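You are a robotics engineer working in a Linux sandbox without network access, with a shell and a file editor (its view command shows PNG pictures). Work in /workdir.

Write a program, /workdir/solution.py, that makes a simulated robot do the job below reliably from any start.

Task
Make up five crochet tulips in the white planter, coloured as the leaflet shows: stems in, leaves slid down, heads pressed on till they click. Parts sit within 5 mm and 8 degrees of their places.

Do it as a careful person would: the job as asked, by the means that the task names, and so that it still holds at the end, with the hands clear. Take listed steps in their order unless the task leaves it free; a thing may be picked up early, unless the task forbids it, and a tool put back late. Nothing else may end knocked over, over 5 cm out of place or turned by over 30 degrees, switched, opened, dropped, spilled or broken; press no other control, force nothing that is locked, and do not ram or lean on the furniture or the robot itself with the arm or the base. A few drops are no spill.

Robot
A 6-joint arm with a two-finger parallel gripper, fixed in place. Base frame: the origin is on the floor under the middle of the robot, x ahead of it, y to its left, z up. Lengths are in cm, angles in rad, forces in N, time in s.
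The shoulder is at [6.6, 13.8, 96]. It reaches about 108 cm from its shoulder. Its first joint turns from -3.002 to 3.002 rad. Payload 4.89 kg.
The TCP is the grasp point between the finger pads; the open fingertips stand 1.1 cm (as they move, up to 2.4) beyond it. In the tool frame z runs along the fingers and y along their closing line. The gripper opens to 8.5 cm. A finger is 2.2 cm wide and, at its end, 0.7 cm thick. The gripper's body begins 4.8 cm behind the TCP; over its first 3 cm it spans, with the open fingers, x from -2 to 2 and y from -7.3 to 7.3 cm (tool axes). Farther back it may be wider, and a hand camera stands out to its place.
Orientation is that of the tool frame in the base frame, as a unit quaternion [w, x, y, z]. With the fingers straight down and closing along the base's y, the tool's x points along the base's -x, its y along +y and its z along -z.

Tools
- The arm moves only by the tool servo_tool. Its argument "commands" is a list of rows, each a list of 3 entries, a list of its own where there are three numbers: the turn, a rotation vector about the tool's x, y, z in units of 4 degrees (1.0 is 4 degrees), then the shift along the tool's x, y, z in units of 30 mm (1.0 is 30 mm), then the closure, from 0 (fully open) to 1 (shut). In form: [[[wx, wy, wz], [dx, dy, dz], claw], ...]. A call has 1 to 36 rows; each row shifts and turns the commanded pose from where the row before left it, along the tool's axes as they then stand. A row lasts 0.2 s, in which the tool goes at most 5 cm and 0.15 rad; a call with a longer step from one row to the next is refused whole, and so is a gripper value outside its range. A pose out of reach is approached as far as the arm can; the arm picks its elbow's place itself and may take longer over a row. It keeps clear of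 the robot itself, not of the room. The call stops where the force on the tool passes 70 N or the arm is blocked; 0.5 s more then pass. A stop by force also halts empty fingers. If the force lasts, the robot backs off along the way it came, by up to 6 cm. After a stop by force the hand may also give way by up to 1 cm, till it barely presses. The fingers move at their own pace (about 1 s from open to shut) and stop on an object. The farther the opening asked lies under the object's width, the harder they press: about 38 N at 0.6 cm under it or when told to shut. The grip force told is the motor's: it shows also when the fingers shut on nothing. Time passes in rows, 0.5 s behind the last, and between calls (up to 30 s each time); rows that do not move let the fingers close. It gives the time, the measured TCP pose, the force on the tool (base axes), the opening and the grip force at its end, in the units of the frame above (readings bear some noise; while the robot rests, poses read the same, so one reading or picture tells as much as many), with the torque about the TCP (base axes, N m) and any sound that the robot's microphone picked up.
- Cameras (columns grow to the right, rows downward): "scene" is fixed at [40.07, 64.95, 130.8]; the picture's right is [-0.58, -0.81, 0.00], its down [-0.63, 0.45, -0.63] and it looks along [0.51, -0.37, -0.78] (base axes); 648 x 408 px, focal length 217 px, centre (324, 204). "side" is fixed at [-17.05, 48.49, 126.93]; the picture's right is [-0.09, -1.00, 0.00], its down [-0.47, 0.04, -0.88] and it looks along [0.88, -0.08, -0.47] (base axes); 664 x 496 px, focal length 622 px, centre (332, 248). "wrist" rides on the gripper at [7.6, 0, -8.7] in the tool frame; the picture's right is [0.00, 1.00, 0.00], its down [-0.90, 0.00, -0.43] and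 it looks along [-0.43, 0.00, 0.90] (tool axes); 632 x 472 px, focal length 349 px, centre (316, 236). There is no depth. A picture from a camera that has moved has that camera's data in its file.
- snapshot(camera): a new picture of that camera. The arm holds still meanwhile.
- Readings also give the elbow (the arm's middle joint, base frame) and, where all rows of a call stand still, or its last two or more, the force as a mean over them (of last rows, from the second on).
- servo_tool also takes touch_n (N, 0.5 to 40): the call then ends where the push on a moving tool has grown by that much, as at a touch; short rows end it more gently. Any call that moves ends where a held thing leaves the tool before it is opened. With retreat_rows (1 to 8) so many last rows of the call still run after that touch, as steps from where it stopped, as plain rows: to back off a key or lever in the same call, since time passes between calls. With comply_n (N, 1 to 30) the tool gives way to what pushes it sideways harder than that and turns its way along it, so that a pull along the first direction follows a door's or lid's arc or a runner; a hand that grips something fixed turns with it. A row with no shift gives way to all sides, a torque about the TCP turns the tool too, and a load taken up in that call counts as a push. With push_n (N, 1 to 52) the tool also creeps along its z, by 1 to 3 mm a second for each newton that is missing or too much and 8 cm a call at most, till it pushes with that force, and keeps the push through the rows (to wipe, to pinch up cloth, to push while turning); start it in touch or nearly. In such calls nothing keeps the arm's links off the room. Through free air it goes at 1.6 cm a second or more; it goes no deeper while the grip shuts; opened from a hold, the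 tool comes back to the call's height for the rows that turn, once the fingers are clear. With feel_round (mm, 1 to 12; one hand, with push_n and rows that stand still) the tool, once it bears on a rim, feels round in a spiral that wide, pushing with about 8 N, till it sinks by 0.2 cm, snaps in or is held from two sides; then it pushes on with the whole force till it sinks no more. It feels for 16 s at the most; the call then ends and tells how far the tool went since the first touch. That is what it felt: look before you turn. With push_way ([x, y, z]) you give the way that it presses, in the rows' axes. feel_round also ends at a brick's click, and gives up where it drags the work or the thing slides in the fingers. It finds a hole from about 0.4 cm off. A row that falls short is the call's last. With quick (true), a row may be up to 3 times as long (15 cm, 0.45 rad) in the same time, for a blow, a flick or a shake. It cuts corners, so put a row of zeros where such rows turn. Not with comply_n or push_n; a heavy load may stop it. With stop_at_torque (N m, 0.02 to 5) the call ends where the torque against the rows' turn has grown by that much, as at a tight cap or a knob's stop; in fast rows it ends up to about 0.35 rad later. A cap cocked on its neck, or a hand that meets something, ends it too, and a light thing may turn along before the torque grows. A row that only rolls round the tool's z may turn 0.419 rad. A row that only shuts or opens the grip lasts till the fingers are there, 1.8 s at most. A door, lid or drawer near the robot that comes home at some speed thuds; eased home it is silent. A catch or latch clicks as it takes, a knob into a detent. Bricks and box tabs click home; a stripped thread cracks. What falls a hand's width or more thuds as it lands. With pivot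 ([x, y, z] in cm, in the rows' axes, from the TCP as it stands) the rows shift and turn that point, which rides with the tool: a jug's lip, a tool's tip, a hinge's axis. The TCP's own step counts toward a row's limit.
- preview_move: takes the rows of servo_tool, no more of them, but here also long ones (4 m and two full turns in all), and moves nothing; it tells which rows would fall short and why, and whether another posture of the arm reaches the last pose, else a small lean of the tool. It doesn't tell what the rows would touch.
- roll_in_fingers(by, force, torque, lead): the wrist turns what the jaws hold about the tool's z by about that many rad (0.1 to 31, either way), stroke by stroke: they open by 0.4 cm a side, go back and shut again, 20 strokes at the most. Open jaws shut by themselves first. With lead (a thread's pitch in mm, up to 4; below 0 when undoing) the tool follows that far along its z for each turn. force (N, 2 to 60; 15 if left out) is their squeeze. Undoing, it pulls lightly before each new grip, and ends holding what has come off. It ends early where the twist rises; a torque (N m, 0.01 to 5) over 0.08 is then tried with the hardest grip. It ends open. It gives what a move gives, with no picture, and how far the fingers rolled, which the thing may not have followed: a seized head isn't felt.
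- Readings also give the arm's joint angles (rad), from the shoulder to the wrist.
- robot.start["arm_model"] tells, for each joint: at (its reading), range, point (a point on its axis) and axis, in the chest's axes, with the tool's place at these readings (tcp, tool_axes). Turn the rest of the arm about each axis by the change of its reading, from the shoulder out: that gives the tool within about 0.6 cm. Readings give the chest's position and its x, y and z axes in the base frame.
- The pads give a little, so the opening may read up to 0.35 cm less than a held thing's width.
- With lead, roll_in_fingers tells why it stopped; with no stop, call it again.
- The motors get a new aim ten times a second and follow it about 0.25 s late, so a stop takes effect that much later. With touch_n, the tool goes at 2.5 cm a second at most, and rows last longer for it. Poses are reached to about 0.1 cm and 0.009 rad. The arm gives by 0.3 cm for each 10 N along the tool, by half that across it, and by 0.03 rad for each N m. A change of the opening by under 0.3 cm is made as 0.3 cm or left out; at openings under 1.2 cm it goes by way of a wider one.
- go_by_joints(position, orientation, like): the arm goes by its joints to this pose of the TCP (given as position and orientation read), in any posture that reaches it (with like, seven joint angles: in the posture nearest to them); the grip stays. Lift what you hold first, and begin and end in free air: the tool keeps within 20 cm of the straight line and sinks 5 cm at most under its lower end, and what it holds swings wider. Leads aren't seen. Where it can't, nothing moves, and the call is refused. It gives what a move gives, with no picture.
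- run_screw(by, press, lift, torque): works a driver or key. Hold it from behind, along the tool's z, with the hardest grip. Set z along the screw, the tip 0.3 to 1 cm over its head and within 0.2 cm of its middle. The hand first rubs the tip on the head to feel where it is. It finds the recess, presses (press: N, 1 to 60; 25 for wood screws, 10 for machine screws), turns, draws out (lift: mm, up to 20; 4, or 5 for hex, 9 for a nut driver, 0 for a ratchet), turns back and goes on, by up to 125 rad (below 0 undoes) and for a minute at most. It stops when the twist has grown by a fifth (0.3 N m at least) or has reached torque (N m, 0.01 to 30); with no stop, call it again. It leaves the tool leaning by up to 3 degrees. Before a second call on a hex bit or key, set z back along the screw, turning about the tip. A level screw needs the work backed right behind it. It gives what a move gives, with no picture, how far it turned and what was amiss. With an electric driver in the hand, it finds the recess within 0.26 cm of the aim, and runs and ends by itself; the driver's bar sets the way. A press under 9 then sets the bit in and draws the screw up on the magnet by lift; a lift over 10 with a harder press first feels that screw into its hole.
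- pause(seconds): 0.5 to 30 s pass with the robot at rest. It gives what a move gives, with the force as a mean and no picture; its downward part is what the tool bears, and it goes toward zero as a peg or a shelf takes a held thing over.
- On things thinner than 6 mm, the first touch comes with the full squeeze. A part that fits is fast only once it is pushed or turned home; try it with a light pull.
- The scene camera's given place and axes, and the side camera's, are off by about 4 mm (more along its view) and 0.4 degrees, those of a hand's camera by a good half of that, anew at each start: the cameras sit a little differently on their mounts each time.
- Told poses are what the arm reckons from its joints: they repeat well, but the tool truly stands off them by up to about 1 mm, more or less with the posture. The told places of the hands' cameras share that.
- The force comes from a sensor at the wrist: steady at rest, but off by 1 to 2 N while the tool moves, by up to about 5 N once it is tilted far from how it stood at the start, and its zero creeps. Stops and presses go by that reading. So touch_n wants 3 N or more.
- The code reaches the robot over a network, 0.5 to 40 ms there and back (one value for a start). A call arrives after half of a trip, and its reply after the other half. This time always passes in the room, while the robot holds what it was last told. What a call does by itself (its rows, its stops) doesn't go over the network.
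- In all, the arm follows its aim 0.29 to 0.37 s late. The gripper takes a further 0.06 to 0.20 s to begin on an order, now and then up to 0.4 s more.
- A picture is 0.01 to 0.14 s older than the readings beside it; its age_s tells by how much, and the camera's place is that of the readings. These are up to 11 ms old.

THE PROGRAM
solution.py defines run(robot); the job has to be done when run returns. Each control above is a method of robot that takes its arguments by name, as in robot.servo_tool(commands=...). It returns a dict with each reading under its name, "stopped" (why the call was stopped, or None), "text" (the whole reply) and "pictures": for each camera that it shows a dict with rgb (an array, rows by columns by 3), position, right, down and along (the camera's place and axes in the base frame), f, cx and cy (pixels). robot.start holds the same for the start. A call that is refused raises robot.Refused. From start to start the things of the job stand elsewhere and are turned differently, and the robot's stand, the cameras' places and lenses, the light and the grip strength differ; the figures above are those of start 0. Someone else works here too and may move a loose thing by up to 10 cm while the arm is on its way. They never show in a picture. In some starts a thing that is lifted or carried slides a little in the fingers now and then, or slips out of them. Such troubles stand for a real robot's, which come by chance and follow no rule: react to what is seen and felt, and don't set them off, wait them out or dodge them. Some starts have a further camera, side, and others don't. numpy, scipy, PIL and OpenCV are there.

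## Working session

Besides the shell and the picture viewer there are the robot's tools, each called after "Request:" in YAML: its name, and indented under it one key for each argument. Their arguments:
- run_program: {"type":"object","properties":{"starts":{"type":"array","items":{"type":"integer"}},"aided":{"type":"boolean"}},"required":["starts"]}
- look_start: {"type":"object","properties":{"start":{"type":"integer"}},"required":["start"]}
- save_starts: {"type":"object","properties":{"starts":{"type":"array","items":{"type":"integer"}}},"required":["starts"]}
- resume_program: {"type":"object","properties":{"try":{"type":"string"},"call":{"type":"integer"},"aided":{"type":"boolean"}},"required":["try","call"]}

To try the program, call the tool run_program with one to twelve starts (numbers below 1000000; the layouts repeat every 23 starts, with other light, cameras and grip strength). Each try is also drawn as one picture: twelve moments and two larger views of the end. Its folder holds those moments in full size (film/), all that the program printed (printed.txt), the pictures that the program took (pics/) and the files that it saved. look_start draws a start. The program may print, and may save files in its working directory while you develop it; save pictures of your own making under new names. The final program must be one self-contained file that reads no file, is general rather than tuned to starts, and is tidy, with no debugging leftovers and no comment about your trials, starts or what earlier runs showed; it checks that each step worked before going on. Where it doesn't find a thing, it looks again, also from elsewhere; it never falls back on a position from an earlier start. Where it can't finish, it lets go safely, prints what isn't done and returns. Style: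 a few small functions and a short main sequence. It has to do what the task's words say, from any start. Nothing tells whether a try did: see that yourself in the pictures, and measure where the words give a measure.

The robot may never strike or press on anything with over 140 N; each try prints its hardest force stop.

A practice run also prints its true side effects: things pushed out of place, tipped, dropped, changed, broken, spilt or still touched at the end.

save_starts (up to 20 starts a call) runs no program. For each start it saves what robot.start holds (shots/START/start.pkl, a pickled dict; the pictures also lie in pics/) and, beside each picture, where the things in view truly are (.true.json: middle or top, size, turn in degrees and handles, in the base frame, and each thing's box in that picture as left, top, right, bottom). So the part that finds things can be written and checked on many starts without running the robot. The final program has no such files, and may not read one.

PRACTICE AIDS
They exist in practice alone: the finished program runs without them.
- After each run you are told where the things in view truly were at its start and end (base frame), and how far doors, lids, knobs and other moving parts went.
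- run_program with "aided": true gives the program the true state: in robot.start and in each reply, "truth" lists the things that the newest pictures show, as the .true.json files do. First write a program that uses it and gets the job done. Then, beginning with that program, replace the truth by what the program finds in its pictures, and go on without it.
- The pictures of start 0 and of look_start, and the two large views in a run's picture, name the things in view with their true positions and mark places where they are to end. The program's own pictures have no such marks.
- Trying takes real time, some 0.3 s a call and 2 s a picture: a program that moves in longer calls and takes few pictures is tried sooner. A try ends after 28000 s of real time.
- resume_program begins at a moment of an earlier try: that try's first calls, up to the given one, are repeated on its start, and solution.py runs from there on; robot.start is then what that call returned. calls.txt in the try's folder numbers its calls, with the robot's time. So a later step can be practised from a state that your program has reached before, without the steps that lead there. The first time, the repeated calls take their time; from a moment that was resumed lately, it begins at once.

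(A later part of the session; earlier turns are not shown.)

```bash
cd /workdir && cat src/c_view.py src/d_parts.py
```

```text
# ---------------------------------------------------------------- pictures

OTHER, TABLE, GREEN, PINK, RED, YELLOW, WOOD, SOIL, PALE, HIDDEN = range(10)
PITCH, SOIL_TOP = 5.2, 5.3
SOIL_CHROMA = np.array([0.39, -0.28])
HOLES = np.outer(np.arange(-2, 3), PITCH * X) + SOIL_TOP * Z


class Lens:
    """What is learnt about a camera: how it sits on its mount, and its colour cast."""

    def __init__(self):
        self.mount = np.eye(4)
        self.cast = np.zeros(2)


def chroma(rgb):
    """Logarithms of red and of blue over green."""
    smooth = np.log(cv2.GaussianBlur(rgb.astype(np.float32), (0, 0), 0.7) + 3)
    return smooth[..., ::2] - smooth[..., 1:2]


def colour_labels(rgb, cast):
    r, b = np.moveaxis(chroma(rgb) - cast, -1, 0)
    warm = (r > 0.08) & (b < -0.13)
    rules = ((GREEN, (r < -0.33) & (b < -0.2) & (r + b < -0.72)),
             (PINK, (r > 0.5) & (b > 0.3 * r)), (RED, (r > 0.95) & (b > -0.15)),
             (YELLOW, (r > -0.2) & (b < -0.45 - 0.9 * np.maximum(r, -r))),
             (SOIL, warm & (r > 0.25) & (r > -0.95 * b)), (WOOD, (r > -0.05) & (b < -0.22)),
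             (TABLE, (r < -0.12) & (r > -0.55) & (b > -0.3 * r) & (b < 0.5)),
             (PALE, (np.abs(r) < 0.25) & (np.abs(b) < 0.3)))
    labels = np.select([rule for _, rule in rules], [label for label, _ in rules], OTHER).astype(np.uint8)
    yellow = (labels == YELLOW).astype(np.uint8)
    labels[yellow > cv2.morphologyEx(yellow, cv2.MORPH_OPEN, np.ones((5, 5)))] = OTHER
    return labels


def pixels(image, uv):
    """Bilinear samples of an image."""
    flat = uv.reshape(-1, 1, 2).astype(np.float32)
    parts = [cv2.remap(image, flat[k:k + 30000], None, cv2.INTER_LINEAR, borderMode=cv2.BORDER_REPLICATE)
             for k in range(0, len(flat), 30000)]
    return np.concatenate(parts).reshape(uv.shape[:-1] + image.shape[2:])


class View:
    """One picture, with its camera and, for the hand camera, the hand that is in it."""

    def __init__(self, picture, lens, gap=None):
        self.rgb, self.lens, self.f = np.asarray(picture["rgb"]), lens, picture["f"]
        self.centre = np.array([picture["cx"], picture["cy"]]) - 0.5
        self.told = frame(np.asarray(picture["position"], float), picture["along"], picture["down"])
        self.tool = self.told @ inverse(CAMERA)
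        self.hand = [] if gap is None else [(self.tool @ T, h, r) for T, h, r in hand_solids(gap)[:10]]
        self.relabel()

    @property
    def camera(self):
        return self.told @ self.lens.mount

    def relabel(self):
        self.labels = colour_labels(self.rgb, self.lens.cast)
        covered = cv2.dilate(self.mask([corners(*body) for body in self.hand]), np.ones((9, 9))) > 0
        self.labels[covered & ~np.isin(self.labels, (GREEN, PINK, RED, YELLOW))] = HIDDEN

    def from_tool(self):
        """The same picture with the tool's frame as the world."""
        view = copy.copy(self)
        view.told = CAMERA
        return view

    def project(self, points):
        camera = self.camera
        local = (points - place(camera)) @ camera[:3, :3]
        return local[..., :2] / np.maximum(local[..., 2:], 0.5) * self.f + self.centre

    def rays(self, uv):
        return unit(np.concatenate([(uv - self.centre) / self.f, np.ones_like(uv[..., :1])], -1)) @ self.camera[:3, :3].T

    def on_level(self, uv, height):
        """Where the rays through these pixels meet a level plane."""
        eye, rays = place(self.camera), self.rays(uv)
        return eye + rays * (height - eye[2]) / np.minimum(rays[..., 2:], -1e-3)

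    def label_at(self, uv):
        column, row = np.moveaxis(np.rint(np.clip(uv, -9, 9999)).astype(int), -1, 0)
        rows, columns = self.labels.shape
        inside = (column >= 0) & (column < columns) & (row >= 0) & (row < rows)
        return np.where(inside, self.labels[row * inside, column * inside], HIDDEN)

    def label_of(self, points):
        return self.label_at(self.project(points))

    def mask(self, clouds):
        """The pixels that these convex point clouds cover."""
        image = np.zeros(self.rgb.shape[:2], np.uint8)
        for cloud in clouds:
            uv = np.clip(self.project(cloud), -3000, 3000)
            cv2.fillConvexPoly(image, cv2.convexHull(np.rint(uv * 8).astype(np.int32)), 1, shift=3)
        return image


def find_rings(view):
    """Pixel centres of the white rings round the holes in the brown soil."""
    rgb = view.rgb.astype(np.float32)
    blue = cv2.GaussianBlur(rgb[..., 2], (0, 0), 0.6)
    relief = cv2.morphologyEx(blue, cv2.MORPH_TOPHAT, np.ones((13, 13)))
    bright = (relief > 0.45 * cv2.dilate(relief, np.ones((7, 7)))) & (relief > 12)
    contours, nesting = cv2.findContours(bright.astype(np.uint8), cv2.RETR_CCOMP, cv2.CHAIN_APPROX_NONE)
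    found = []
    for k, contour in enumerate(contours):
        if nesting[0, k, 2] < 0 or nesting[0, k, 3] >= 0 or not 16 < len(contour) < 160:
            continue
        _, size, _ = cv2.fitEllipse(contour)
        if abs(cv2.contourArea(contour) / (np.pi * size[0] * size[1] / 4) - 1) > 0.1 or min(size) < 0.35 * max(size):
            continue
        disc = cv2.drawContours(np.zeros(blue.shape, np.uint8), [contour], 0, 1, -1)
        wide = cv2.dilate(disc, np.ones((5, 5)))
        soil = np.median(rgb[cv2.dilate(wide, np.ones((5, 5))) > wide], 0)
        white = np.percentile(blue[disc > 0], 85)
        if soil[0] > 1.15 * soil[1] and soil[0] > 1.35 * soil[2] and white > 1.5 * soil[2]:
            weight = np.maximum(np.clip((blue - soil[2]) / (white - soil[2]), 0, 1) * wide, cv2.erode(disc, None))
            found.append(ndimage.center_of_mass(weight)[::-1])
    return np.reshape(found, (-1, 2))


def level_pose(x):
    return shift(x[:3]) @ turn(x[3] * Z)


def planter_from_rings(view):
    """The planter's pose from a picture that shows all five of its holes, or None."""
    rings = find_rings(view)
    for ends in itertools.combinations(rings, 2):
        a, b = view.on_level(np.array(ends), place(view.camera)[2] - 1)
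        scale = 4 * PITCH / np.linalg.norm(b - a)
        middle = place(view.camera) + scale * ((a + b) / 2 - place(view.camera))
        pose = level_pose(np.append(middle - SOIL_TOP * Z, np.arctan2(*(b - a)[1::-1])))
        misses = np.linalg.norm(view.project(carry(pose, HOLES))[:, None] - rings, axis=-1).min(1)
        if misses.max() < 2 and 10 < scale < 70:
            return pose if axis(pose, 1) @ middle > 0 else pose @ turn(np.pi * Z)
    return None


def calibrate(views, planter):
    """Fits the camera's mount and the planter's pose to the holes as seen from several sides."""
    lens, sightings = views[0].lens, []
    for view in views:
        for ring in find_rings(view):
            misses = np.linalg.norm(view.project(carry(planter, HOLES)) - ring, axis=-1)
            if misses.min() < 16:
                sightings.append((view, misses.argmin(), ring))

    def errors(x):
        lens.mount = shift(x[4:7]) @ turn(x[7:])
        holes = carry(planter @ level_pose(x), HOLES)
        return np.concatenate([(view.project(holes[k]) - ring) / 0.4 for view, k, ring in sightings]
                              + [x[4:7] / 0.2, x[7:] / 0.004])

    best = least_squares(errors, np.zeros(10), loss="soft_l1", f_scale=2.0).x
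    errors(best)
    return planter @ level_pose(best)



def balance_colours(views, planter):
    """Takes the camera's colour cast from the planter's soil."""
    soil = carry(planter, grid(np.linspace(-12, 12, 25), [-1.8, 1.8], [SOIL_TOP]).reshape(-1, 3))
    samples = [pixels(chroma(view.rgb), view.project(soil))[view.label_of(soil) != HIDDEN] for view in views]
    views[0].lens.cast = np.median(np.concatenate(samples), 0) - SOIL_CHROMA
    for view in views:
        view.relabel()


# ---------------------------------------------------------------- the things and their outlines

STEM_LENGTH, STEM_DEPTH, SOCKET_DEPTH, BLOCK_FLOOR = 14.2, 3.7, 1.2, 0.4
BLADE = shift([0.85, 0, 1.29]) @ turn(21.1 * DEG * Y)
BLADE_EDGE = [[0, 0.22], [0.75, 0.67], [1.88, 1.03], [3.23, 1.17], [4.65, 1.04], [6.0, 0.69], [6.9, 0.35], [7.5, 0.03]]
CALYX = [[0, 0.66], [0.33, 1.13], [0.72, 1.36], [1.1, 1.52]]
PETALS = [[1.1, 1.5], [1.67, 1.69], [2.31, 1.77], [3.0, 1.76], [3.68, 1.6], [4.32, 1.33], [4.89, 0.97]]
HALF_TURN = turn(np.pi * Z)


def lathe(profile):
    return np.concatenate([r * heading(np.arange(24) * 15 * DEG) + z * Z for z, r in profile])


def block_solid(half):
    return solid(shift(half[2] * Z), half)


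def rod(low, high, radius, x=0.0):
    return solid(shift([x, 0, (low + high) / 2]), [0, 0, (high - low) / 2 - radius], radius)


class Shape:
    """A kind of thing: convex pieces of one colour each, and solids for keeping clear of it."""

    def __init__(self, name, pieces, solids, middle, probes):
        self.name, self.pieces, self.solids, self.middle = name, pieces, solids, middle * Z
        self.colour = pieces[0][0]
        self.probes = [(label, np.reshape(points, (-1, 3)) - self.middle) for label, points in probes]


def stem_shape():
    pieces = [(GREEN, lathe([[0, 0.39], [13.0, 0.39]])), (PALE, lathe([[13.0, 0.265], [14.05, 0.265], [14.2, 0.15]]))]
    return Shape("stem", pieces, [rod(0, STEM_LENGTH, 0.4)], 8.0, [(GREEN, np.outer(np.linspace(3.5, 12.5, 9), Z))])


def leaf_shape():
    blade = np.array([[0.175 * x * w, y * w, z] for z, w in BLADE_EDGE for x, y in ((1, 0), (-1, 0), (0, 1), (0, -1))])
    inner = np.array([[0, y, z] for z, w in ((1.5, 0.4), (3.3, 0.8), (5.0, 0.6), (6.6, 0)) for y in (-w, w)])
    sides = (BLADE, HALF_TURN @ BLADE)
    pieces = [(GREEN, lathe([[0.1, 0.87], [2.7, 0.87]]))] + [(GREEN, carry(side, blade)) for side in sides]
    solids = [solid(shift(1.4 * Z), [0.2, 0.2, 0.8], 0.6)]
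    solids += [solid(side @ shift(z * Z), [0, y, length], 0.25) for side in sides for z, y, length in ((3.3, 0.85, 2.0), (4.2, 0.2, 3.15))]
    tube = [[0, y, z] for y in (-0.5, 0.5) for z in (0.4, 1.4, 2.4)]
    return Shape("leaf", pieces, solids, 1.4, [(GREEN, np.concatenate([tube] + [carry(side, inner) for side in sides]))])


def head_shape(colour):
    solids = [solid(shift(z * Z), [0, 0, 0], radius) for z, radius in ((1.3, 1.4), (2.4, 1.8), (3.6, 1.5))]
    probes = [(colour, np.outer([1.8, 2.6, 3.4, 4.2, 4.6], Z)), (GREEN, np.outer([0.3, 0.6], Z))]
    return Shape("head", [(colour, lathe(PETALS)), (GREEN, lathe(CALYX))], solids, 2.4, probes)


def box_shape(name, colour, half, face, extras=()):
    """A box that stands on the table; face is the part of it that has the colour."""
    top = face[:, 2].max()
    probes = grid(*(np.linspace(0.5 - size, size - 0.5, n) for size, n in zip(face.max(0), (7, 2))), [top - 0.2])
    return Shape(name, [(colour, face)], [block_solid(half), *extras], top - 0.2, [(colour, probes)])


def wood_shape(name, half, extras=()):
    return box_shape(name, WOOD, half, corners(*block_solid(half)), extras)


STEM, LEAF = stem_shape(), leaf_shape()
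HEADS = {colour: head_shape(colour) for colour in (PINK, YELLOW, RED)}
BLOCK = wood_shape("block", [7.5, 4.5, 1.5])
RACK = wood_shape("rack", [12.7, 2.48, 0.7], [rod(1.0, 2.9, 0.35, x) for x in HOLES[:, 0]])
PLANTER = box_shape("planter", SOIL, [13.7, 3.7, 2.75], grid([-13.1, 13.1], [-3.1, 3.1], [5.5]).reshape(-1, 3))
RING = Shape("ring", [(PALE, lathe([[0, 0.69]]))], [], 0, [])
TIP = Shape("tip", [(GREEN, lathe([[9.5, 0.39], [13.0, 0.39]])), STEM.pieces[1]], [], STEM_LENGTH, [])
STANDING = (PLANTER, BLOCK, RACK)


class Thing:
    def __init__(self, shape, pose):
        self.shape, self.pose = shape, pose

    @property
    def middle(self):
        return carry(self.pose, self.shape.middle[None])[0]

    @property
    def solids(self):
        return [(self.pose @ T, half, radius) for T, half, radius in self.shape.solids]


def outline(view, thing):
    """Points on a thing's outline in a view, their outward directions and the colour within."""
    hulls = []
    for label, cloud in thing.shape.pieces:
        cloud = carry(thing.pose, cloud)
        uv = view.project(cloud)
        order = cv2.convexHull(uv.astype(np.float32), returnPoints=False)[:, 0]
        order = np.append(order, order[0])
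        outward = unit(np.diff(uv[order], axis=0))[:, ::-1] * [1, -1]
        hulls.append((label, cloud[order], uv[order], outward, np.linalg.norm(cloud.mean(0) - place(view.camera))))
    found = []
    for label, rim, uv, outward, depth in hulls:
        run = np.append(0, np.cumsum(np.linalg.norm(np.diff(uv, axis=0), axis=1)))
        count = int(np.clip(run[-1] / 5, 8, 70))
        side, part = np.divmod(np.interp((np.arange(count) + 0.5) / count * run[-1], run, np.arange(len(run))), 1)
        side = np.minimum(side.astype(int), len(outward) - 1)
        points = rim[side] + part[:, None] * (rim[side + 1] - rim[side])
        seen = np.ones(count, bool)
        for other, _, other_uv, other_outward, other_depth in hulls:
            if other_uv is not uv and (other == label or other_depth < depth):
                seen &= np.sum((view.project(points)[:, None] - other_uv[:-1]) * other_outward, -1).max(1) > 1.5
        found.append((points[seen], outward[side[seen]], np.full(seen.sum(), label)))
    return [np.concatenate(column) for column in zip(*found)]


def edge_offsets(view, uv, outward, colours, reach):
    """How far outward from each pixel its colour ends; not a number where no edge is near."""
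    steps = np.arange(-reach, reach + 4.0)
    labels = view.label_at(uv[:, None] + steps[:, None] * outward[:, None])
    inside = labels == colours[:, None]
    outside = ~inside & (labels != HIDDEN)
    ends = inside[:, :-3] & outside[:, 1:-2] & outside[:, 2:-1] & outside[:, 3:]
    offsets = steps[np.where(ends, np.abs(steps[:-3] + 0.5), np.inf).argmin(1)] + 0.5
    for _ in range(2):
        across = offsets[:, None] + np.linspace(-2, 2, 9)
        profile = pixels(view.rgb, uv[:, None] + across[..., None] * outward[:, None]).astype(float)
        contrast = profile[:, :1] - profile[:, -1:]
        share = np.sum((profile - profile[:, -1:]) * contrast, -1) / (np.sum(contrast ** 2, -1) + 1)
        offsets = offsets - 2.25 + 0.5 * np.clip(share, 0, 1).sum(1)
    return np.where(ends.any(1), offsets, np.nan)


def compare(view, thing, screens, reach):
    """For each outline point in sight: how far the picture's edge is from it, and how it follows the pose."""
    points, outward, colours = outline(view, thing)
    eye, uv = place(view.camera), view.project(points)
    depth = (points - eye) @ axis(view.camera)
    seen = (view.label_at(uv + 3 * outward) != HIDDEN) & (depth > 3)
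    for body in screens if seen.any() else ():
        seen &= ~blocks_sight(eye, points + 0.2 * unit(eye - points), body)
    if not seen.any():
        return np.zeros(0), np.zeros((0, 6))
    points, outward, uv = points[seen], outward[seen], uv[seen]
    pull = np.column_stack([view.f * outward, -np.sum(outward * (uv - view.centre), 1)]) @ view.camera[:3, :3].T
    pull /= depth[seen, None]
    return edge_offsets(view, uv, outward, colours[seen], reach), np.hstack([pull, np.cross(points - thing.middle, pull)])


def support(thing, views, screens=(), slack=1.5):
    """The share of a thing's visible outline that lies on edges in the pictures, and how much is visible."""
    offsets = np.concatenate([compare(view, thing, screens, int(slack) + 2)[0] for view in views])
    return np.sum(np.abs(offsets) < slack) / (len(offsets) + 3), len(offsets)


def fit(thing, views, screens=(), doubt=(2, 2, 2, 0.5, 0.5, 0.5), reach=12):
    """The thing moved so that its outline follows the pictures; doubt bounds its shift and turn."""
    moved, trust = Thing(thing.shape, thing.pose), np.diag(1 / np.square(doubt))
    for _ in range(16):
        error = np.append(moved.middle - thing.middle, rotvec(moved.pose @ inverse(thing.pose)))
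        normal, push = trust.copy(), -trust @ error
        for view in views:
            offsets, slopes = compare(view, moved, screens, reach)
            found = np.isfinite(offsets)
            offsets, slopes = offsets[found], slopes[found]
            weights = 40 / (found.sum() + 20) / (1 + (3 * offsets / reach) ** 2)
            normal += slopes.T @ (weights[:, None] * slopes)
            push += slopes.T @ (weights * offsets)
        step = np.linalg.solve(normal, push)
        moved.pose = shift(moved.middle + step[:3]) @ turn(step[3:]) @ shift(-moved.middle) @ moved.pose
        change = np.linalg.norm(step * [1, 1, 1, 3, 3, 3])
        if reach == 3 and change < 0.015:
            break
        reach = max(3, reach * 2 // 3) if change < 0.3 else reach
    moved.spread = np.linalg.inv(normal)
    return moved
```

```bash
cd /workdir && cat src/e_find.py
```

```text
# ---------------------------------------------------------------- finding the things

CELL = 0.4
SPACE_LOW, SPACE_HIGH = np.array([-56, -40, 0.2]), np.array([40, 24, 21])
YARN = (GREEN, PINK, RED, YELLOW)


class Evidence:
    """How well the pictures agree that each cell of the space over the table has a colour."""

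    def __init__(self, views, planter):
        self.origin = planter.pose
        local = grid(*(np.arange(low, high, CELL) for low, high in zip(SPACE_LOW, SPACE_HIGH)))
        self.cells = carry(self.origin, local.reshape(-1, 3)).reshape(local.shape)
        labels = np.array([view.label_of(self.cells) for view in views])
        self.share = {}
        for colour in YARN + (WOOD, SOIL):
            ayes = (labels == colour).sum(0)
            some = ayes >= 2
            noes = np.zeros(some.sum())
            for view, seen in zip(views, labels[:, some]):
                against = (seen != colour) * np.select([np.isin(seen, (HIDDEN, OTHER)), np.isin(seen, YARN)], [0, 0.2], 1)
                noes += against * ~blocks_sight(place(view.camera), self.cells[some] + 0.5 * Z, planter.solids[0])
            self.share[colour] = np.zeros(some.shape, np.float32)
            self.share[colour][some] = ayes[some] / (ayes[some] + 1.5 * noes + 1)

    def explain(self, thing):
        """Clears the cells that a thing takes up, so that it is not found twice."""
        for colour, _ in thing.shape.probes:
            cells = np.nonzero(self.share[colour])
            near = np.min([distance(self.cells[cells], body) for body in thing.solids], 0) < 0.6
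            self.share[colour][tuple(index[near] for index in cells)] = 0

    def keep_within(self, ground):
        for colour, share in self.share.items():
            cells = np.nonzero(share)
            overhang = 8.0 if colour == GREEN else 3.0
            share[cells] *= (ground.inside(self.cells[cells]) > -overhang) & (distance(self.cells[cells], ground.walls[0]) > 0.3)

    def guesses(self, shape, count=5):
        """The poses that put the most of a shape into cells of its colours."""
        turns, rim = turns_of(shape), 20
        thick = ndimage.uniform_filter(self.share[shape.colour], 3)
        if shape in STANDING:
            thick *= np.abs(self.cells[..., 2] - place(self.origin)[2] - shape.middle[2]) < 0.55 * CELL
        budget = int(2e7 / len(turns) / sum(len(points) for _, points in shape.probes))
        cells = np.argwhere(thick > 0.1)
        cells = cells[np.argsort(-thick[tuple(cells.T)])[:budget]]
        middles, scores = self.cells[tuple(cells.T)], 0
        for label, points in shape.probes:
            share = np.pad(ndimage.maximum_filter(self.share[label], 2) + self.share[label], rim) / 2
            strides = np.array(share.strides) // share.itemsize
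            offsets = np.rint(carry(turns, points) / CELL).astype(int) @ strides
            scores = scores + share.take(((cells + rim) @ strides)[:, None, None] + offsets, mode="clip").sum(-1)
        scores /= sum(len(points) for _, points in shape.probes)
        while count and scores.max(initial=0) > 0.3:
            i, j = np.unravel_index(scores.argmax(), scores.shape)
            pose = shift(middles[i] - place(self.origin)) @ self.origin @ turns[j] @ shift(-shape.middle)
            pose[2, 3] = place(self.origin)[2] if shape in STANDING else pose[2, 3]
            yield Thing(shape, pose)
            if shape.name == "head":
                yield Thing(shape, shift(middles[i] - shape.middle))
            alike = between(axis(turns), axis(turns[j])) < 0.6
            scores[np.ix_(np.linalg.norm(middles - middles[i], axis=1) < 2.0, alike)] = 0
            count -= 1


def directions(count):
    height = 1 - 2 * np.arange(count) / (count - 1)
    return heading(np.arange(count) * 2.39996) * np.sqrt(1 - height ** 2)[:, None] + height[:, None] * Z


def turns_of(shape):
    """A net over the ways in which a thing of this shape can be turned."""
    spins = turn(np.outer(np.arange(-np.pi / 2, np.pi / 2, (3 if shape in STANDING else 12) * DEG), Z))
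    if shape in STANDING:
        return spins
    ways = directions(500 if shape is STEM else 200)
    tilts = frame(np.zeros(3), ways[(ways[:, 2] > -0.3) | (shape.name == "head")], [0.6, 0.8, 0.01])
    return (tilts[:, None] @ spins).reshape(-1, 4, 4) if shape is LEAF else tilts


class Ground:
    """A map of the table top: where it is bare, where it ends, and where the leaflet stands."""

    def __init__(self, views, planter):
        self.local = grid(np.arange(-70, 50, CELL), np.arange(-50, 50, CELL), [0])[:, :, 0]
        self.origin, self.cells = planter.pose, carry(planter.pose, self.local)
        labels = np.array([view.label_of(self.cells) for view in views])
        blue, seen = (labels == TABLE).sum(0), (labels != HIDDEN).sum(0)
        patches, _ = ndimage.label(ndimage.binary_opening(blue >= np.maximum(1, 0.15 * seen), iterations=2))
        sizes = np.bincount(patches.ravel())
        self.bare = (patches > 0) & (sizes[patches] > 0.05 * sizes[1:].max(initial=0))
        if not self.bare.any():
            raise Trouble("the table is not in sight")
        self.rim = cv2.convexHull(self.cells[self.bare][:, :2].astype(np.float32))[:, 0]
        self.walls = self.leaflet()
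        self.strange = ~self.bare & (seen >= 2) & ((labels == PALE).sum(0) < 0.5 * seen)

    def inside(self, points):
        """How far points are within the table's rim."""
        inward = unit(np.roll(self.rim, -1, 0) - self.rim)[:, ::-1] * [-1, 1]
        return (points[..., :2] @ inward.T - np.sum(self.rim * inward, 1)).min(-1)

    def leaflet(self):
        """Solids for the leaning leaflet and the wall, from the line where the table ends behind the planter."""
        beyond = ndimage.maximum_filter1d(np.roll(self.bare, -1, 1), 24, 1, origin=-12)
        edge = self.local[self.bare & ~beyond & (self.local[..., 1] > 2)]
        angles = np.arange(-45, 45, 0.5) * DEG
        offsets = heading(angles + np.pi / 2) @ edge[np.abs(edge[:, 0]) < 18].T
        votes = np.array([np.histogram(row, np.arange(4, 34, CELL))[0] for row in offsets])
        i, j = np.unravel_index(ndimage.uniform_filter1d(votes * 1.0, 3, 1).argmax(), votes.shape)
        line = turn(angles[i] * Z) @ shift((4 + (j + 0.5) * CELL) * Y)
        along = carry(inverse(line), edge)
        along = along[(np.abs(along[:, 1]) < 0.7) & (np.abs(along[:, 0]) < 40), 0]
        foot = self.origin @ line @ shift(np.mean(np.percentile(along, [2, 98])) * X if len(along) else 0 * X)
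        return [solid(foot @ turn(-27 * DEG * X) @ shift([0, 6, 15]), [22, 6, 15]), solid(foot @ shift([0, 29, 40]), [90, 10, 40])]

    def clutter(self, things):
        """Tall boxes over whatever else stands on the table."""
        strange = self.strange & (self.inside(self.cells) > 1.0)
        points = self.cells[strange]
        far = distance(points + 6 * Z, self.walls[0]) > 6
        for body in (body for thing in things for body in thing.solids):
            far &= distance(points, body) > 2.5
        strange[strange] = far
        patches, count = ndimage.label(ndimage.binary_opening(strange, np.ones((3, 3))))
        boxes = [cv2.minAreaRect(self.cells[patches == k + 1][:, :2].astype(np.float32)) for k in range(count)]
        return [solid(level_pose([*centre, place(self.origin)[2] + 5, angle * DEG]), [size[0] / 2, size[1] / 2, 5], 1.0)
                for centre, size, angle in boxes]


def at_rest(thing):
    """Takes out the small tilt that the fit leaves in a thing which stands upright or a head which lies."""
    up = axis(thing.pose)
    for rest in [Z] + [unit(up * [1, 1, 0])] * bool(thing.shape.name == "head" and abs(up[2]) < 0.5):
        if between(up, rest) < 3.5 * DEG:
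            thing.pose = shift(thing.middle) @ turn(np.cross(up, rest)) @ shift(-thing.middle) @ thing.pose
    return thing


def share_missing(thing, view, screens):
    """The share of a thing's body at which a picture shows only what lies behind it."""
    points = carry(thing.pose, thing.shape.probes[0][1] + thing.shape.middle)
    labels = view.label_of(points)
    for body in screens:
        labels[blocks_sight(place(view.camera), points, body)] = HIDDEN
    behind = (TABLE,) if thing.shape in STANDING else (TABLE, WOOD, SOIL) + (PALE,) * (thing.shape is not STEM)
    return np.isin(labels, behind).sum() / (np.sum(labels != HIDDEN) + 2)


WANTED = ((PLANTER, 1), (BLOCK, 1), (RACK, 2), (HEADS[RED], 1), (HEADS[YELLOW], 2), (HEADS[PINK], 2), (LEAF, 5), (STEM, 5))


class Bench:
    """Everything that is known to be on the table."""

    def __init__(self, planter):
        self.planter, self.things, self.fixed = planter, [planter], []

    @property
    def level(self):
        return place(self.planter.pose)[2]

    def of(self, shape):
        return [thing for thing in self.things if thing.shape is shape]

    def screens(self, shape=None):
        """The boxes that may hide a part."""
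        return [thing.solids[0] for thing in self.things if thing.shape in STANDING and shape not in STANDING]

    def solids(self, without=()):
        return self.fixed + [body for thing in self.things if thing not in without for body in thing.solids]

    def locate(self, guess, views):
        """The guess fitted to the pictures; boxes stand on the table, and stems in the block on their holes' floors."""
        screens = self.screens(guess.shape)
        if guess.shape in STANDING:
            return fit(guess, views, screens, (2, 2, 0.001, 0.001, 0.001, 0.3))
        thing = fit(guess, views, screens)
        foot = np.append(thing.middle[:2], self.level + BLOCK_FLOOR)
        if thing.shape is STEM and axis(thing.pose)[2] > 0.98 and any(distance(foot, block.solids[0]) < 0 for block in self.of(BLOCK)):
            return fit(Thing(STEM, shift(foot)), views, screens, (0.5, 0.5, 0.001, 0.01, 0.01, 0.01))
        return thing

    def confirm(self, guesses, views):
        """Adds the guess that fits the pictures best, if it fits well enough and is not known yet."""
        best, enough = None, 0
        for thing in (self.locate(guess, views) for guess in guesses):
            slack, least = (2.5, 0.4) if thing.shape in STANDING else (1.5, 0.55)
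            share, count = support(thing, views, self.screens(thing.shape), slack)
            new = all(np.linalg.norm(thing.middle - other.middle) > 1.5 for other in self.of(thing.shape))
            if new and count > 30 and share > max(enough, least):
                best, enough = thing, share
            if enough > 0.78:
                break
        if best:
            best.share = enough  # dev
            self.things.append(at_rest(best))
        return best

    def missing(self, load=None):
        """The shapes of which not all are found, on the table or in the hand."""
        return [shape for shape, count in WANTED if len(self.of(shape)) + bool(load and load.shape is shape) < count]

    def planted(self):
        """The parts that stand in the planter's row."""
        local = [(thing, inverse(self.planter.pose) @ thing.pose) for thing in self.things if thing.shape not in STANDING]
        return [thing for thing, T in local if abs(T[0, 3]) < 12 and abs(T[1, 3]) < 1.2 and T[2, 2] > 0.9]

    def follow_row(self, row, motion, views):
        """Keeps the planted parts, which hide each other and go with the planter, unless the pictures deny them."""
        for thing in row:
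            thing.pose = motion @ thing.pose
        for thing in row:
            screens = self.screens() + [body for other in row if other is not thing for body in other.solids]
            spins = {"stem": (), "leaf": (0, 30, -30, 60, -60, 90), "head": (0,)}[thing.shape.name]
            fits = [fit(Thing(thing.shape, thing.pose @ turn(spin * DEG * Z)), views, screens, (0.3, 0.3, 0.3, 0.03, 0.03, 0.3), 6) for spin in spins]
            seen = max(fits, key=lambda fitted: support(fitted, views, screens)[0], default=thing)
            thing.share = support(seen, views, screens)[0]  # dev
            note("  row", thing.shape.name, place(inverse(self.planter.pose) @ seen.pose), rotvec(seen.pose @ inverse(thing.pose)) / DEG, round(thing.share, 2), round(np.mean([share_missing(seen, view, screens) for view in views]), 2))  # dev
            if np.mean([share_missing(seen, view, screens) for view in views]) < 0.15:
                thing.pose = at_rest(seen).pose
                self.things.append(thing)

    def study(self, views, load=None):
        """Finds everything anew, first where it was last."""
        row, before = self.planted(), self.planter.pose
        known, self.things = [thing for thing in self.things if thing not in row], []
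        self.ground, evidence = Ground(views, self.planter), Evidence(views, self.planter)
        evidence.keep_within(self.ground)
        for shape, wanted in WANTED:
            tries = [[thing] for thing in known if thing.shape is shape] + [evidence.guesses(shape) for _ in range(wanted)]
            for guesses in tries:
                if shape in self.missing(load) and self.confirm(guesses, views):
                    evidence.explain(self.things[-1])
            if shape is PLANTER:
                self.things = self.things or [self.planter]
                self.planter = self.things[0]
                self.follow_row(row, self.planter.pose @ inverse(before), views)
                for thing in self.things[1:]:
                    evidence.explain(thing)
        self.fixed = self.ground.walls + self.ground.clutter(self.things)

    def glance(self, view):
        """Raises Trouble if a picture shows that something is no longer where it was."""
        for thing in self.things:
            near = np.linalg.norm(thing.middle - place(view.camera)) < 45
            if near and share_missing(thing, view, self.screens(thing.shape)) > (0.25 if thing.shape in STANDING else 0.55):
                raise Trouble(f"a {thing.shape.name} is not where it was")
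```

```bash
cd /workdir && cat src/f_plan.py src/g_hand.py
```

```text
# ---------------------------------------------------------------- grips and ways

STANDOFF = 9.0


Grip = collections.namedtuple("Grip", "pose gap width cost settled", defaults=[None])


class Grips:
    """Ways to hold a part: the tool's pose on it, the opening to come with, the width held, a cost,
    and the tool's pose on it once the fingers have shut, if they turn it."""

    def __init__(self, rows):
        self.rows = list(rows)
        self.pose, self.gap, self.cost = (np.array([getattr(row, name) for row in self.rows]) for name in ("pose", "gap", "cost"))

    def __getitem__(self, chosen):
        return Grips(self.rows[k] for k in chosen)

    @property
    def settled(self):
        return Grips(row if row.settled is None else row._replace(pose=row.settled) for row in self.rows)


@functools.cache
def hand_balls(gap):
    return balls_of(hand_solids(gap))


def from_above(height, lean, short):
    """A grip across a round part; the hand leans off its axis and stops short of it."""
    return shift(height * Z) @ turn((np.pi + lean * DEG) * Y) @ shift(-short * Z)


def on_blade(along, lean, side, short, bend=0):
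    """A grip on the faces of a leaf's blade; bend tilts the hand out of the blade's plane."""
    way = [0, np.sin(lean * DEG), -np.cos(lean * DEG)]
    return BLADE @ shift(along * Z) @ frame(np.zeros(3), way, side * X) @ turn(side * bend * DEG * X) @ shift(-short * Z)


def by_the_tips(height, lean):
    """A grip so shallow that it takes a stem which lies on the table."""
    short = 2.12 + (0.11 + 0.8 * abs(np.cos(lean * DEG))) / abs(np.sin(lean * DEG))
    return Grip(from_above(height, lean, short), 1.8, 0.79, 1.0 + 0.1 * max(8 - height, 0))


def stem_grips():
    for sign, height in itertools.product((-1, 1), (11.3, 12.4)):
        for lean in range(15 * (sign < 0), 91, 15):
            yield Grip(from_above(height, sign * lean, 0.7), 1.8, 0.79, 0.004 * lean + 0.1 * (height - 11.3))
    for sign, height, lean in itertools.product((-1, 1), (8.5, 10.0, 11.3, 12.4), (60, 72, 80, 90)):
        yield by_the_tips(height, sign * lean)


def leaf_grips():
    for sign, side in itertools.product((-1, 1), (-1, 1)):
        for lean, along in itertools.product((0, 20, 30, 40, 55, 70, 85)[sign < 0:], (4.5, 5.5)):
            yield Grip(on_blade(along, sign * lean, side, 0.9), 1.5, 0.15, 0.004 * lean)
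        for lean, short in ((45, 2.0), (55, 1.9), (70, 1.7), (90, 1.5), (110, 1.7)):
            yield Grip(on_blade(4.3, sign * lean, side, short), 1.5, 0.15, 0.4 + 0.004 * lean)
        for lean in (0, 20, 40)[sign < 0:]:
            yield Grip(on_blade(5.3, sign * lean, side, 1.1, 18), 2.2, 0.15, 1.0, on_blade(5.3, sign * lean, side, 1.1))


def head_grips():
    for lean, short in itertools.product(range(-120, 121, 15), (1.0, 1.5)):
        yield Grip(from_above(2.55, lean, short), 4.4, 3.56, 0.004 * abs(abs(lean) - 65) + 0.4 * (lean >= 0) + 0.1 * (short - 1.0))


def rough_grips(name):
    """Grips that serve only to move a part: low on a stem, on a leaf's sleeve, or aslant on a blade or a head."""
    if name == "stem":
        for sign, height, lean in itertools.product((-1, 1), range(1, 14), (55, 70, 90, 110, 125)):
            yield by_the_tips(height, sign * lean)
    if name == "leaf":
        for height, lean, short, flip in itertools.product((1.2, 1.7), (70, 85, 100, 115), (1.85, 2.1), (np.eye(4), HALF_TURN)):
            yield Grip(from_above(height, lean, short) @ flip, 2.4, 1.74, short - 1.0)
        for sign, side, lean, bend in itertools.product((-1, 1), (-1, 1), (30, 50, 70, 90, 110), (-26, 26)):
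            yield Grip(on_blade(4.8, sign * lean, side, 1.4, bend), 2.6, 0.15, 1.2, on_blade(4.8, sign * lean, side, 1.4))
    if name == "head":
        for slant, lean, aside in itertools.product(range(0, 360, 30), (0, -22, 22), (0, -0.6, 0.6)):
            T = shift(2.45 * Z) @ turn(slant * DEG * X) @ from_above(0, 90 + lean, 1.5) @ shift(aside * X)
            span = carry(inverse(T), np.concatenate([cloud for _, cloud in HEADS[RED].pieces]))[:, 1]
            width = round(np.ptp(span), 1)
            yield Grip(T @ shift((span.max() + span.min()) / 2 * Y), width + 0.7, width, 0.9 + 0.5 * abs(aside))


@functools.cache
def grips_for(name, rough=False):
    """The grips with which the open hand itself keeps clear of the part."""
    shape, rows = {"stem": (STEM, stem_grips), "leaf": (LEAF, leaf_grips), "head": (HEADS[RED], head_grips)}[name]

    def clear(grip):
        centres, radii = hand_balls(grip.gap)
        points = carry(grip.pose @ shift(-np.outer(np.linspace(0, STANDOFF, 10), Z)), centres)
        return min((distance(points, body) - radii).min() for body in shape.solids) > 0.1

    return Grips(filter(clear, itertools.chain(rows(), rough_grips(name) if rough else ())))


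def spins_of(shape):
    return turn(np.outer(np.arange(0, 360, 180 if shape is LEAF else 12) * DEG, Z))


class Planner:
    """Rates grips and finds ways among the things on the bench."""

    def __init__(self, arm):
        self.arm, self.level = arm, -np.inf

    def clearance(self, poses, balls, solids, enough=2.0):
        """The least distance of the arm, the hand and its load from the solids; -1 if out of reach."""
        q = self.arm.joints(poses)
        reached, result = self.arm.slack(q) > 0, np.full(len(poses), -1.0)
        if not reached.any():
            return result
        links, thickness = self.arm.balls(q[reached])
        centres = np.concatenate([carry(poses[reached], balls[0]), links], 1)
        radii = np.tile(np.append(balls[1], thickness), len(centres))
        points = centres.reshape(-1, 3)
        least, columns = np.minimum(points[:, 2] - self.level - radii, enough), points.T.copy()
        for body in solids:
            T, half, radius = body
            span = np.abs(T[:3, :3]) @ half + radius + enough
            near = np.flatnonzero(np.abs(columns[0] - T[0, 3]) < span[0] + radii)
            for k in (1, 2):
                near = near[np.abs(columns[k, near] - T[k, 3]) < span[k] + radii[near]]
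            if len(near):
                least[near] = np.minimum(least[near], distance(points[near], body) - radii[near])
        result[reached] = least.reshape(len(centres), -1).min(1)
        return result

    def costs(self, poses, gaps, solids, rise):
        """What each pose of the tool costs. The hand has to be free to come along its fingers, and to go up by rise."""
        room, slack = np.full(len(poses), 1.2), np.full(len(poses), 0.4)
        steps = [(0, 0), (0, rise), (STANDOFF, 0), (2, 0), (4, 0), (6.5, 0)] + [(0, up) for up in np.arange(1.5, rise - 0.5, 2)]
        for (back, up), gap in itertools.product(steps, np.unique(gaps)):
            alive = np.flatnonzero((room > 0.08) & (gaps == gap))
            moved = shift(up * Z) @ poses[alive] @ shift(-back * Z)
            room[alive] = np.minimum(room[alive], self.clearance(moved, hand_balls(gap), solids, 1.2))
            slack[alive] = np.minimum(slack[alive], self.arm.slack(self.arm.joints(moved)))
        with np.errstate(divide="ignore"):
            cost = 0.2 / room + 0.04 / slack + 0.3 * (1 + axis(poses)[:, 2]) + 0.3 * axis(poses, 1)[:, 2] ** 2
        return np.where((room > 0.08) & (slack > 0.02), cost, np.inf)

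    def rate(self, grips, thing, solids, rise):
        """For each grip on a thing, the cost of its best spin and that pose of the tool."""
        poses = thing.pose @ spins_of(thing.shape) @ grips.pose[:, None]
        costs = self.costs(poses.reshape(-1, 4, 4), np.repeat(grips.gap, poses.shape[1]), solids, rise).reshape(poses.shape[:2])
        return costs.min(1), poses[np.arange(len(poses)), costs.argmin(1)]

    def sweep(self, A, B, fractions):
        """Poses from A to B: the grasp point goes straight while the joints turn evenly."""
        s = np.asarray(fractions)[:, None]
        start, end = self.arm.joints(A), self.arm.joints(B)
        poses = self.arm.pose(start + s * (end - start))
        poses[:, :3, 3] = place(A) + s * (place(B) - place(A))
        return poses

    def extent(self, A, B):
        """About how far the parts of the hand move on such a sweep."""
        poses = self.sweep(A, B, np.linspace(0, 1, 7))
        return apart(A, B) + 15 * np.linalg.norm(rotvec(inverse(poses[:-1]) @ poses[1:]), axis=1).sum()

    def way(self, A, B, balls, solids, margin):
        """The corners of a clear way from A to B, or None. Near its ends it may be as tight as they are."""
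        ends = np.array([A, B])
        tight = self.clearance(ends, balls, solids, margin)

        def clear(start, end):
            poses = self.sweep(start, end, np.linspace(0, 1, int(self.extent(start, end) / 1.2) + 3))[1:]
            away = np.linalg.norm(carry(poses, 10 * np.eye(3))[:, None] - carry(ends, 10 * np.eye(3)), axis=-1).max(-1)
            needed = np.minimum(margin, (tight - 0.25 + 0.08 * away).min(1))
            room = self.clearance(poses, balls, solids, margin)
            return np.all((room >= needed) & (room > -1))

        def exits(T):
            """Ways out from T: straight ones, and one that goes on to a high pose with the fingers down."""
            home, q = unit((self.arm.shoulder - place(T)) * [1, 1, 0]), self.arm.joints(T)
            poses = [shift(up * Z + pull * home) @ T for up in (4, 8, 13, 19, 26) for pull in (0, 5, 11)]
            ways = [[T]] + [[T, pose] for pose in poses if self.arm.slack(self.arm.joints(pose)) > 0.03 and clear(T, pose)]
            hub = self.arm.pose(np.array([max(q[0], -1.55), 0.45, 1.2, 1.65, np.pi / 2, np.clip(q[5], -2.5, 2.5)]))
            return ways, next(([*way, hub] for way in ways[::-1] if clear(way[-1], hub)), None)

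        if tight[1] == -1 or np.isnan(self.arm.joints(A)).any():
            return None
        if clear(A, B):
            return [B]
        (outs, far_out), (ins, far_in) = exits(A), exits(B)
        pairs = sorted(itertools.product(outs, ins), key=lambda pair: apart(A, pair[0][-1]) + apart(pair[1][-1], B))
        for out, back in pairs[1:120] + [(far_out, far_in)] * bool(far_out and far_in):
            if clear(out[-1], back[-1]):
                return out[1:] + back[::-1]
        return None


# ---------------------------------------------------------------- moving and looking

class Hand:
    """The robot's arm, gripper and hand camera."""

    def __init__(self, robot):
        self.robot, self.reading = robot, robot.start
        self.planner, self.lens = Planner(Arm(robot.start)), Lens()
        self.gap, self.load, self.grip, self.heard = FULL_GAP, None, None, ""
        self.commanded = self.pose

    @property
    def pose(self):
        return shift(self.reading["position"]) @ turn(Rotation.from_quat(np.roll(self.reading["orientation"], -1)).as_rotvec())

    @property
    def balls(self):
        """The hand and its load as balls; a load is a Thing in the tool's frame."""
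        parts = [hand_balls(round(max(self.gap, self.reading["finger_gap"]), 1))] + ([balls_of(self.load.solids)] if self.load else [])
        return [np.concatenate(column) for column in zip(*parts)]

    def servo(self, poses, **options):
        """Goes through these poses, one a row. Tells whether it got there without touching anything."""
        for k in range(0, len(poses), 36):
            batch = poses[k:k + 36]
            steps = inverse(np.concatenate([[self.commanded], batch[:-1]])) @ batch
            rows = [[(w / (4 * DEG)).tolist(), (d / 3).tolist(), float(1 - self.gap / FULL_GAP)] for w, d in zip(rotvec(steps), place(steps))]
            try:
                self.reading = self.robot.servo_tool(commands=rows, **options)
            except self.robot.Refused as refusal:
                raise Trouble(f"a move was refused ({refusal})") from refusal
            self.heard += str(self.reading.get("heard") or "")
            stopped, short = self.reading["stopped"], "out of reach" in self.reading["text"]
            if short or stopped and "as much as was asked" not in stopped: note("STOPPED", self.reading["text"].replace("\n", " | "))  # dev
            drift = 1 if stopped or short else 0.25 * (apart(batch[-1], self.pose) < 0.2)
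            self.commanded = blend(batch[-1], self.pose, [drift])[0]
            if self.load and self.reading["finger_gap"] < max(SHUT, self.grip.width / 2 - 0.1):
                self.load = None
                raise Trouble("the part has slipped out of the fingers")
            if "blocked" in (stopped or "") or short and apart(batch[-1], self.pose) > 0.3:
                self.planner.arm.barred += list(np.nan_to_num(self.planner.arm.joints(batch[-1:]), nan=9))
                raise Trouble("the arm was held up")
            if stopped:
                return False
        return True

    def slide(self, T, step=1.5, **options):
        """Goes straight to a nearby pose."""
        start = self.pose
        count = int(max(apart(start, T) / step, np.linalg.norm(rotvec(inverse(start) @ T)) / 0.06)) + 1
        return self.servo(blend(start, T, np.arange(1, count + 1) / count), **options)

    def slide_load(self, P, step=1.5, **options):
        """Takes the load straight to a nearby pose."""
        start = self.pose @ self.load.pose
        count = int(max(apart(start, P) / step, np.linalg.norm(rotvec(inverse(start) @ P)) / 0.05)) + 1
        return self.servo(blend(start, P, np.arange(1, count + 1) / count) @ inverse(self.load.pose), **options)

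    def set_gap(self, gap):
        self.gap = gap
        self.servo(np.array([self.pose]))

    def route(self, T, solids):
        ways = (self.planner.way(self.pose, T, self.balls, solids, margin) for margin in (3.0, 1.5, 0.6))
        return next(filter(None, ways), None)

    def travel(self, T, solids):
        """Goes to a pose by a way that keeps clear of the solids."""
        corners_ahead = self.route(T, solids)
        if not corners_ahead:
            raise Trouble("there is no clear way")
        for corner in corners_ahead:
            start = self.pose
            count = int(max(apart(start, corner) / 2.6, (self.planner.extent(start, corner) - apart(start, corner)) / 1.2)) + 2
            eased = (1 - np.cos(np.pi * np.arange(1, count + 1) / count)) / 2
            if not self.servo(self.planner.sweep(start, corner, eased)):
                raise Trouble("the hand met something on its way")

    def look(self):
        picture = self.robot.snapshot(camera="wrist")["pictures"]["wrist"]
        keep(picture, self)  # dev
        return View(picture, self.lens, self.reading["finger_gap"])

    def look_at(self, target, eye, solids, roll=None):
        """A picture of a point from about that eye, with the wrist's roll near the one asked."""
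        arm = self.planner.arm
        now = arm.joints(self.pose)
        for pull in range(0, 33, 4):
            nearer = eye - pull * unit(eye * [1, 1, 0]) + 0.2 * pull * Z * bool(self.load)
            poses = frame(nearer, target - nearer, heading(np.arange(24) * 15 * DEG)) @ inverse(CAMERA)
            q = arm.joints(poses)
            cost = np.abs(q - now).sum(-1) if roll is None else np.abs(q[:, 5] - roll)
            cost[(arm.slack(q) < 0.08) | (self.planner.clearance(poses, self.balls, solids, 3.0) < 3.0)] = np.inf
            if np.isfinite(cost.min()) and self.route(poses[cost.argmin()], solids):
                self.travel(poses[cost.argmin()], solids)
                return self.look()
        return None


def find_planter(hand, start):
    """The planter's pose: the fixed camera tells where the green parts are, the hand camera looks there."""
    spots = []
    for name in ("scene", "side"):
        if name in start["pictures"]:
            view = View(start["pictures"][name], Lens())
            green = view.on_level(np.argwhere(view.labels == GREEN)[:, ::-1] * 1.0, hand.planner.arm.shoulder[2] - 17)
            green = green[np.abs(np.hypot(green[:, 0], green[:, 1]) - 75) < 40]
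            spots += [green.mean(0)] if len(green) > 20 else []
    spots += [80 * heading(angle) + (hand.planner.arm.shoulder[2] - 17) * Z for angle in (0, -0.5, -1.0, 0.5, 1.0)]
    for spot in spots:
        out = unit(spot * [1, 1, 0])
        for ahead, aside in ((4, 0), (4, 11), (12, 0), (4, -11), (-6, 0)):
            target = spot + ahead * out + aside * np.cross(Z, out)
            view = hand.look_at(target, target + 38 * Z - 22 * out, [])
            pose = view and planter_from_rings(view)
            if pose is not None:
                return pose
    raise Trouble("the planter is not to be found")


SURVEY = (((0, -14, 30), (0, 0, 5), 0), ((-10, -2, 32), (0, 0, 5), -1.5), ((-20, -28, 36), (-16, -8, 0), 0),
          ((-42, -24, 36), (-32, -6, 0), 0), ((-40, -2, 38), (-30, -6, 0), 1.0), ((-18, 0, 38), (-16, -4, 0), 2.6),
          ((4, 2, 36), (2, 0, 0), 2.6), ((24, -2, 38), (18, -8, 0), 1.6), ((26, -24, 36), (20, -8, 0), 0.6),
          ((8, -28, 36), (10, -6, 0), -0.2))


def survey(hand, bench, aside=0.0):
    """Pictures of the whole table from all round; the eyes and targets are in the planter's frame."""
    if not hand.load:
        hand.gap = FULL_GAP
    views = []
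    for k, (eye, target, roll) in enumerate(SURVEY):
        target, eye = carry(bench.planter.pose, np.array([target + aside * heading(2.4 * k), eye + aside / 2 * heading(2.4 * k)]))
        views.append(hand.look_at(target, eye, bench.solids(), roll - 0.1 * aside))
    if sum(map(bool, views)) < 5:
        raise Trouble("the table cannot be looked over from here")
    return list(filter(None, views))
```

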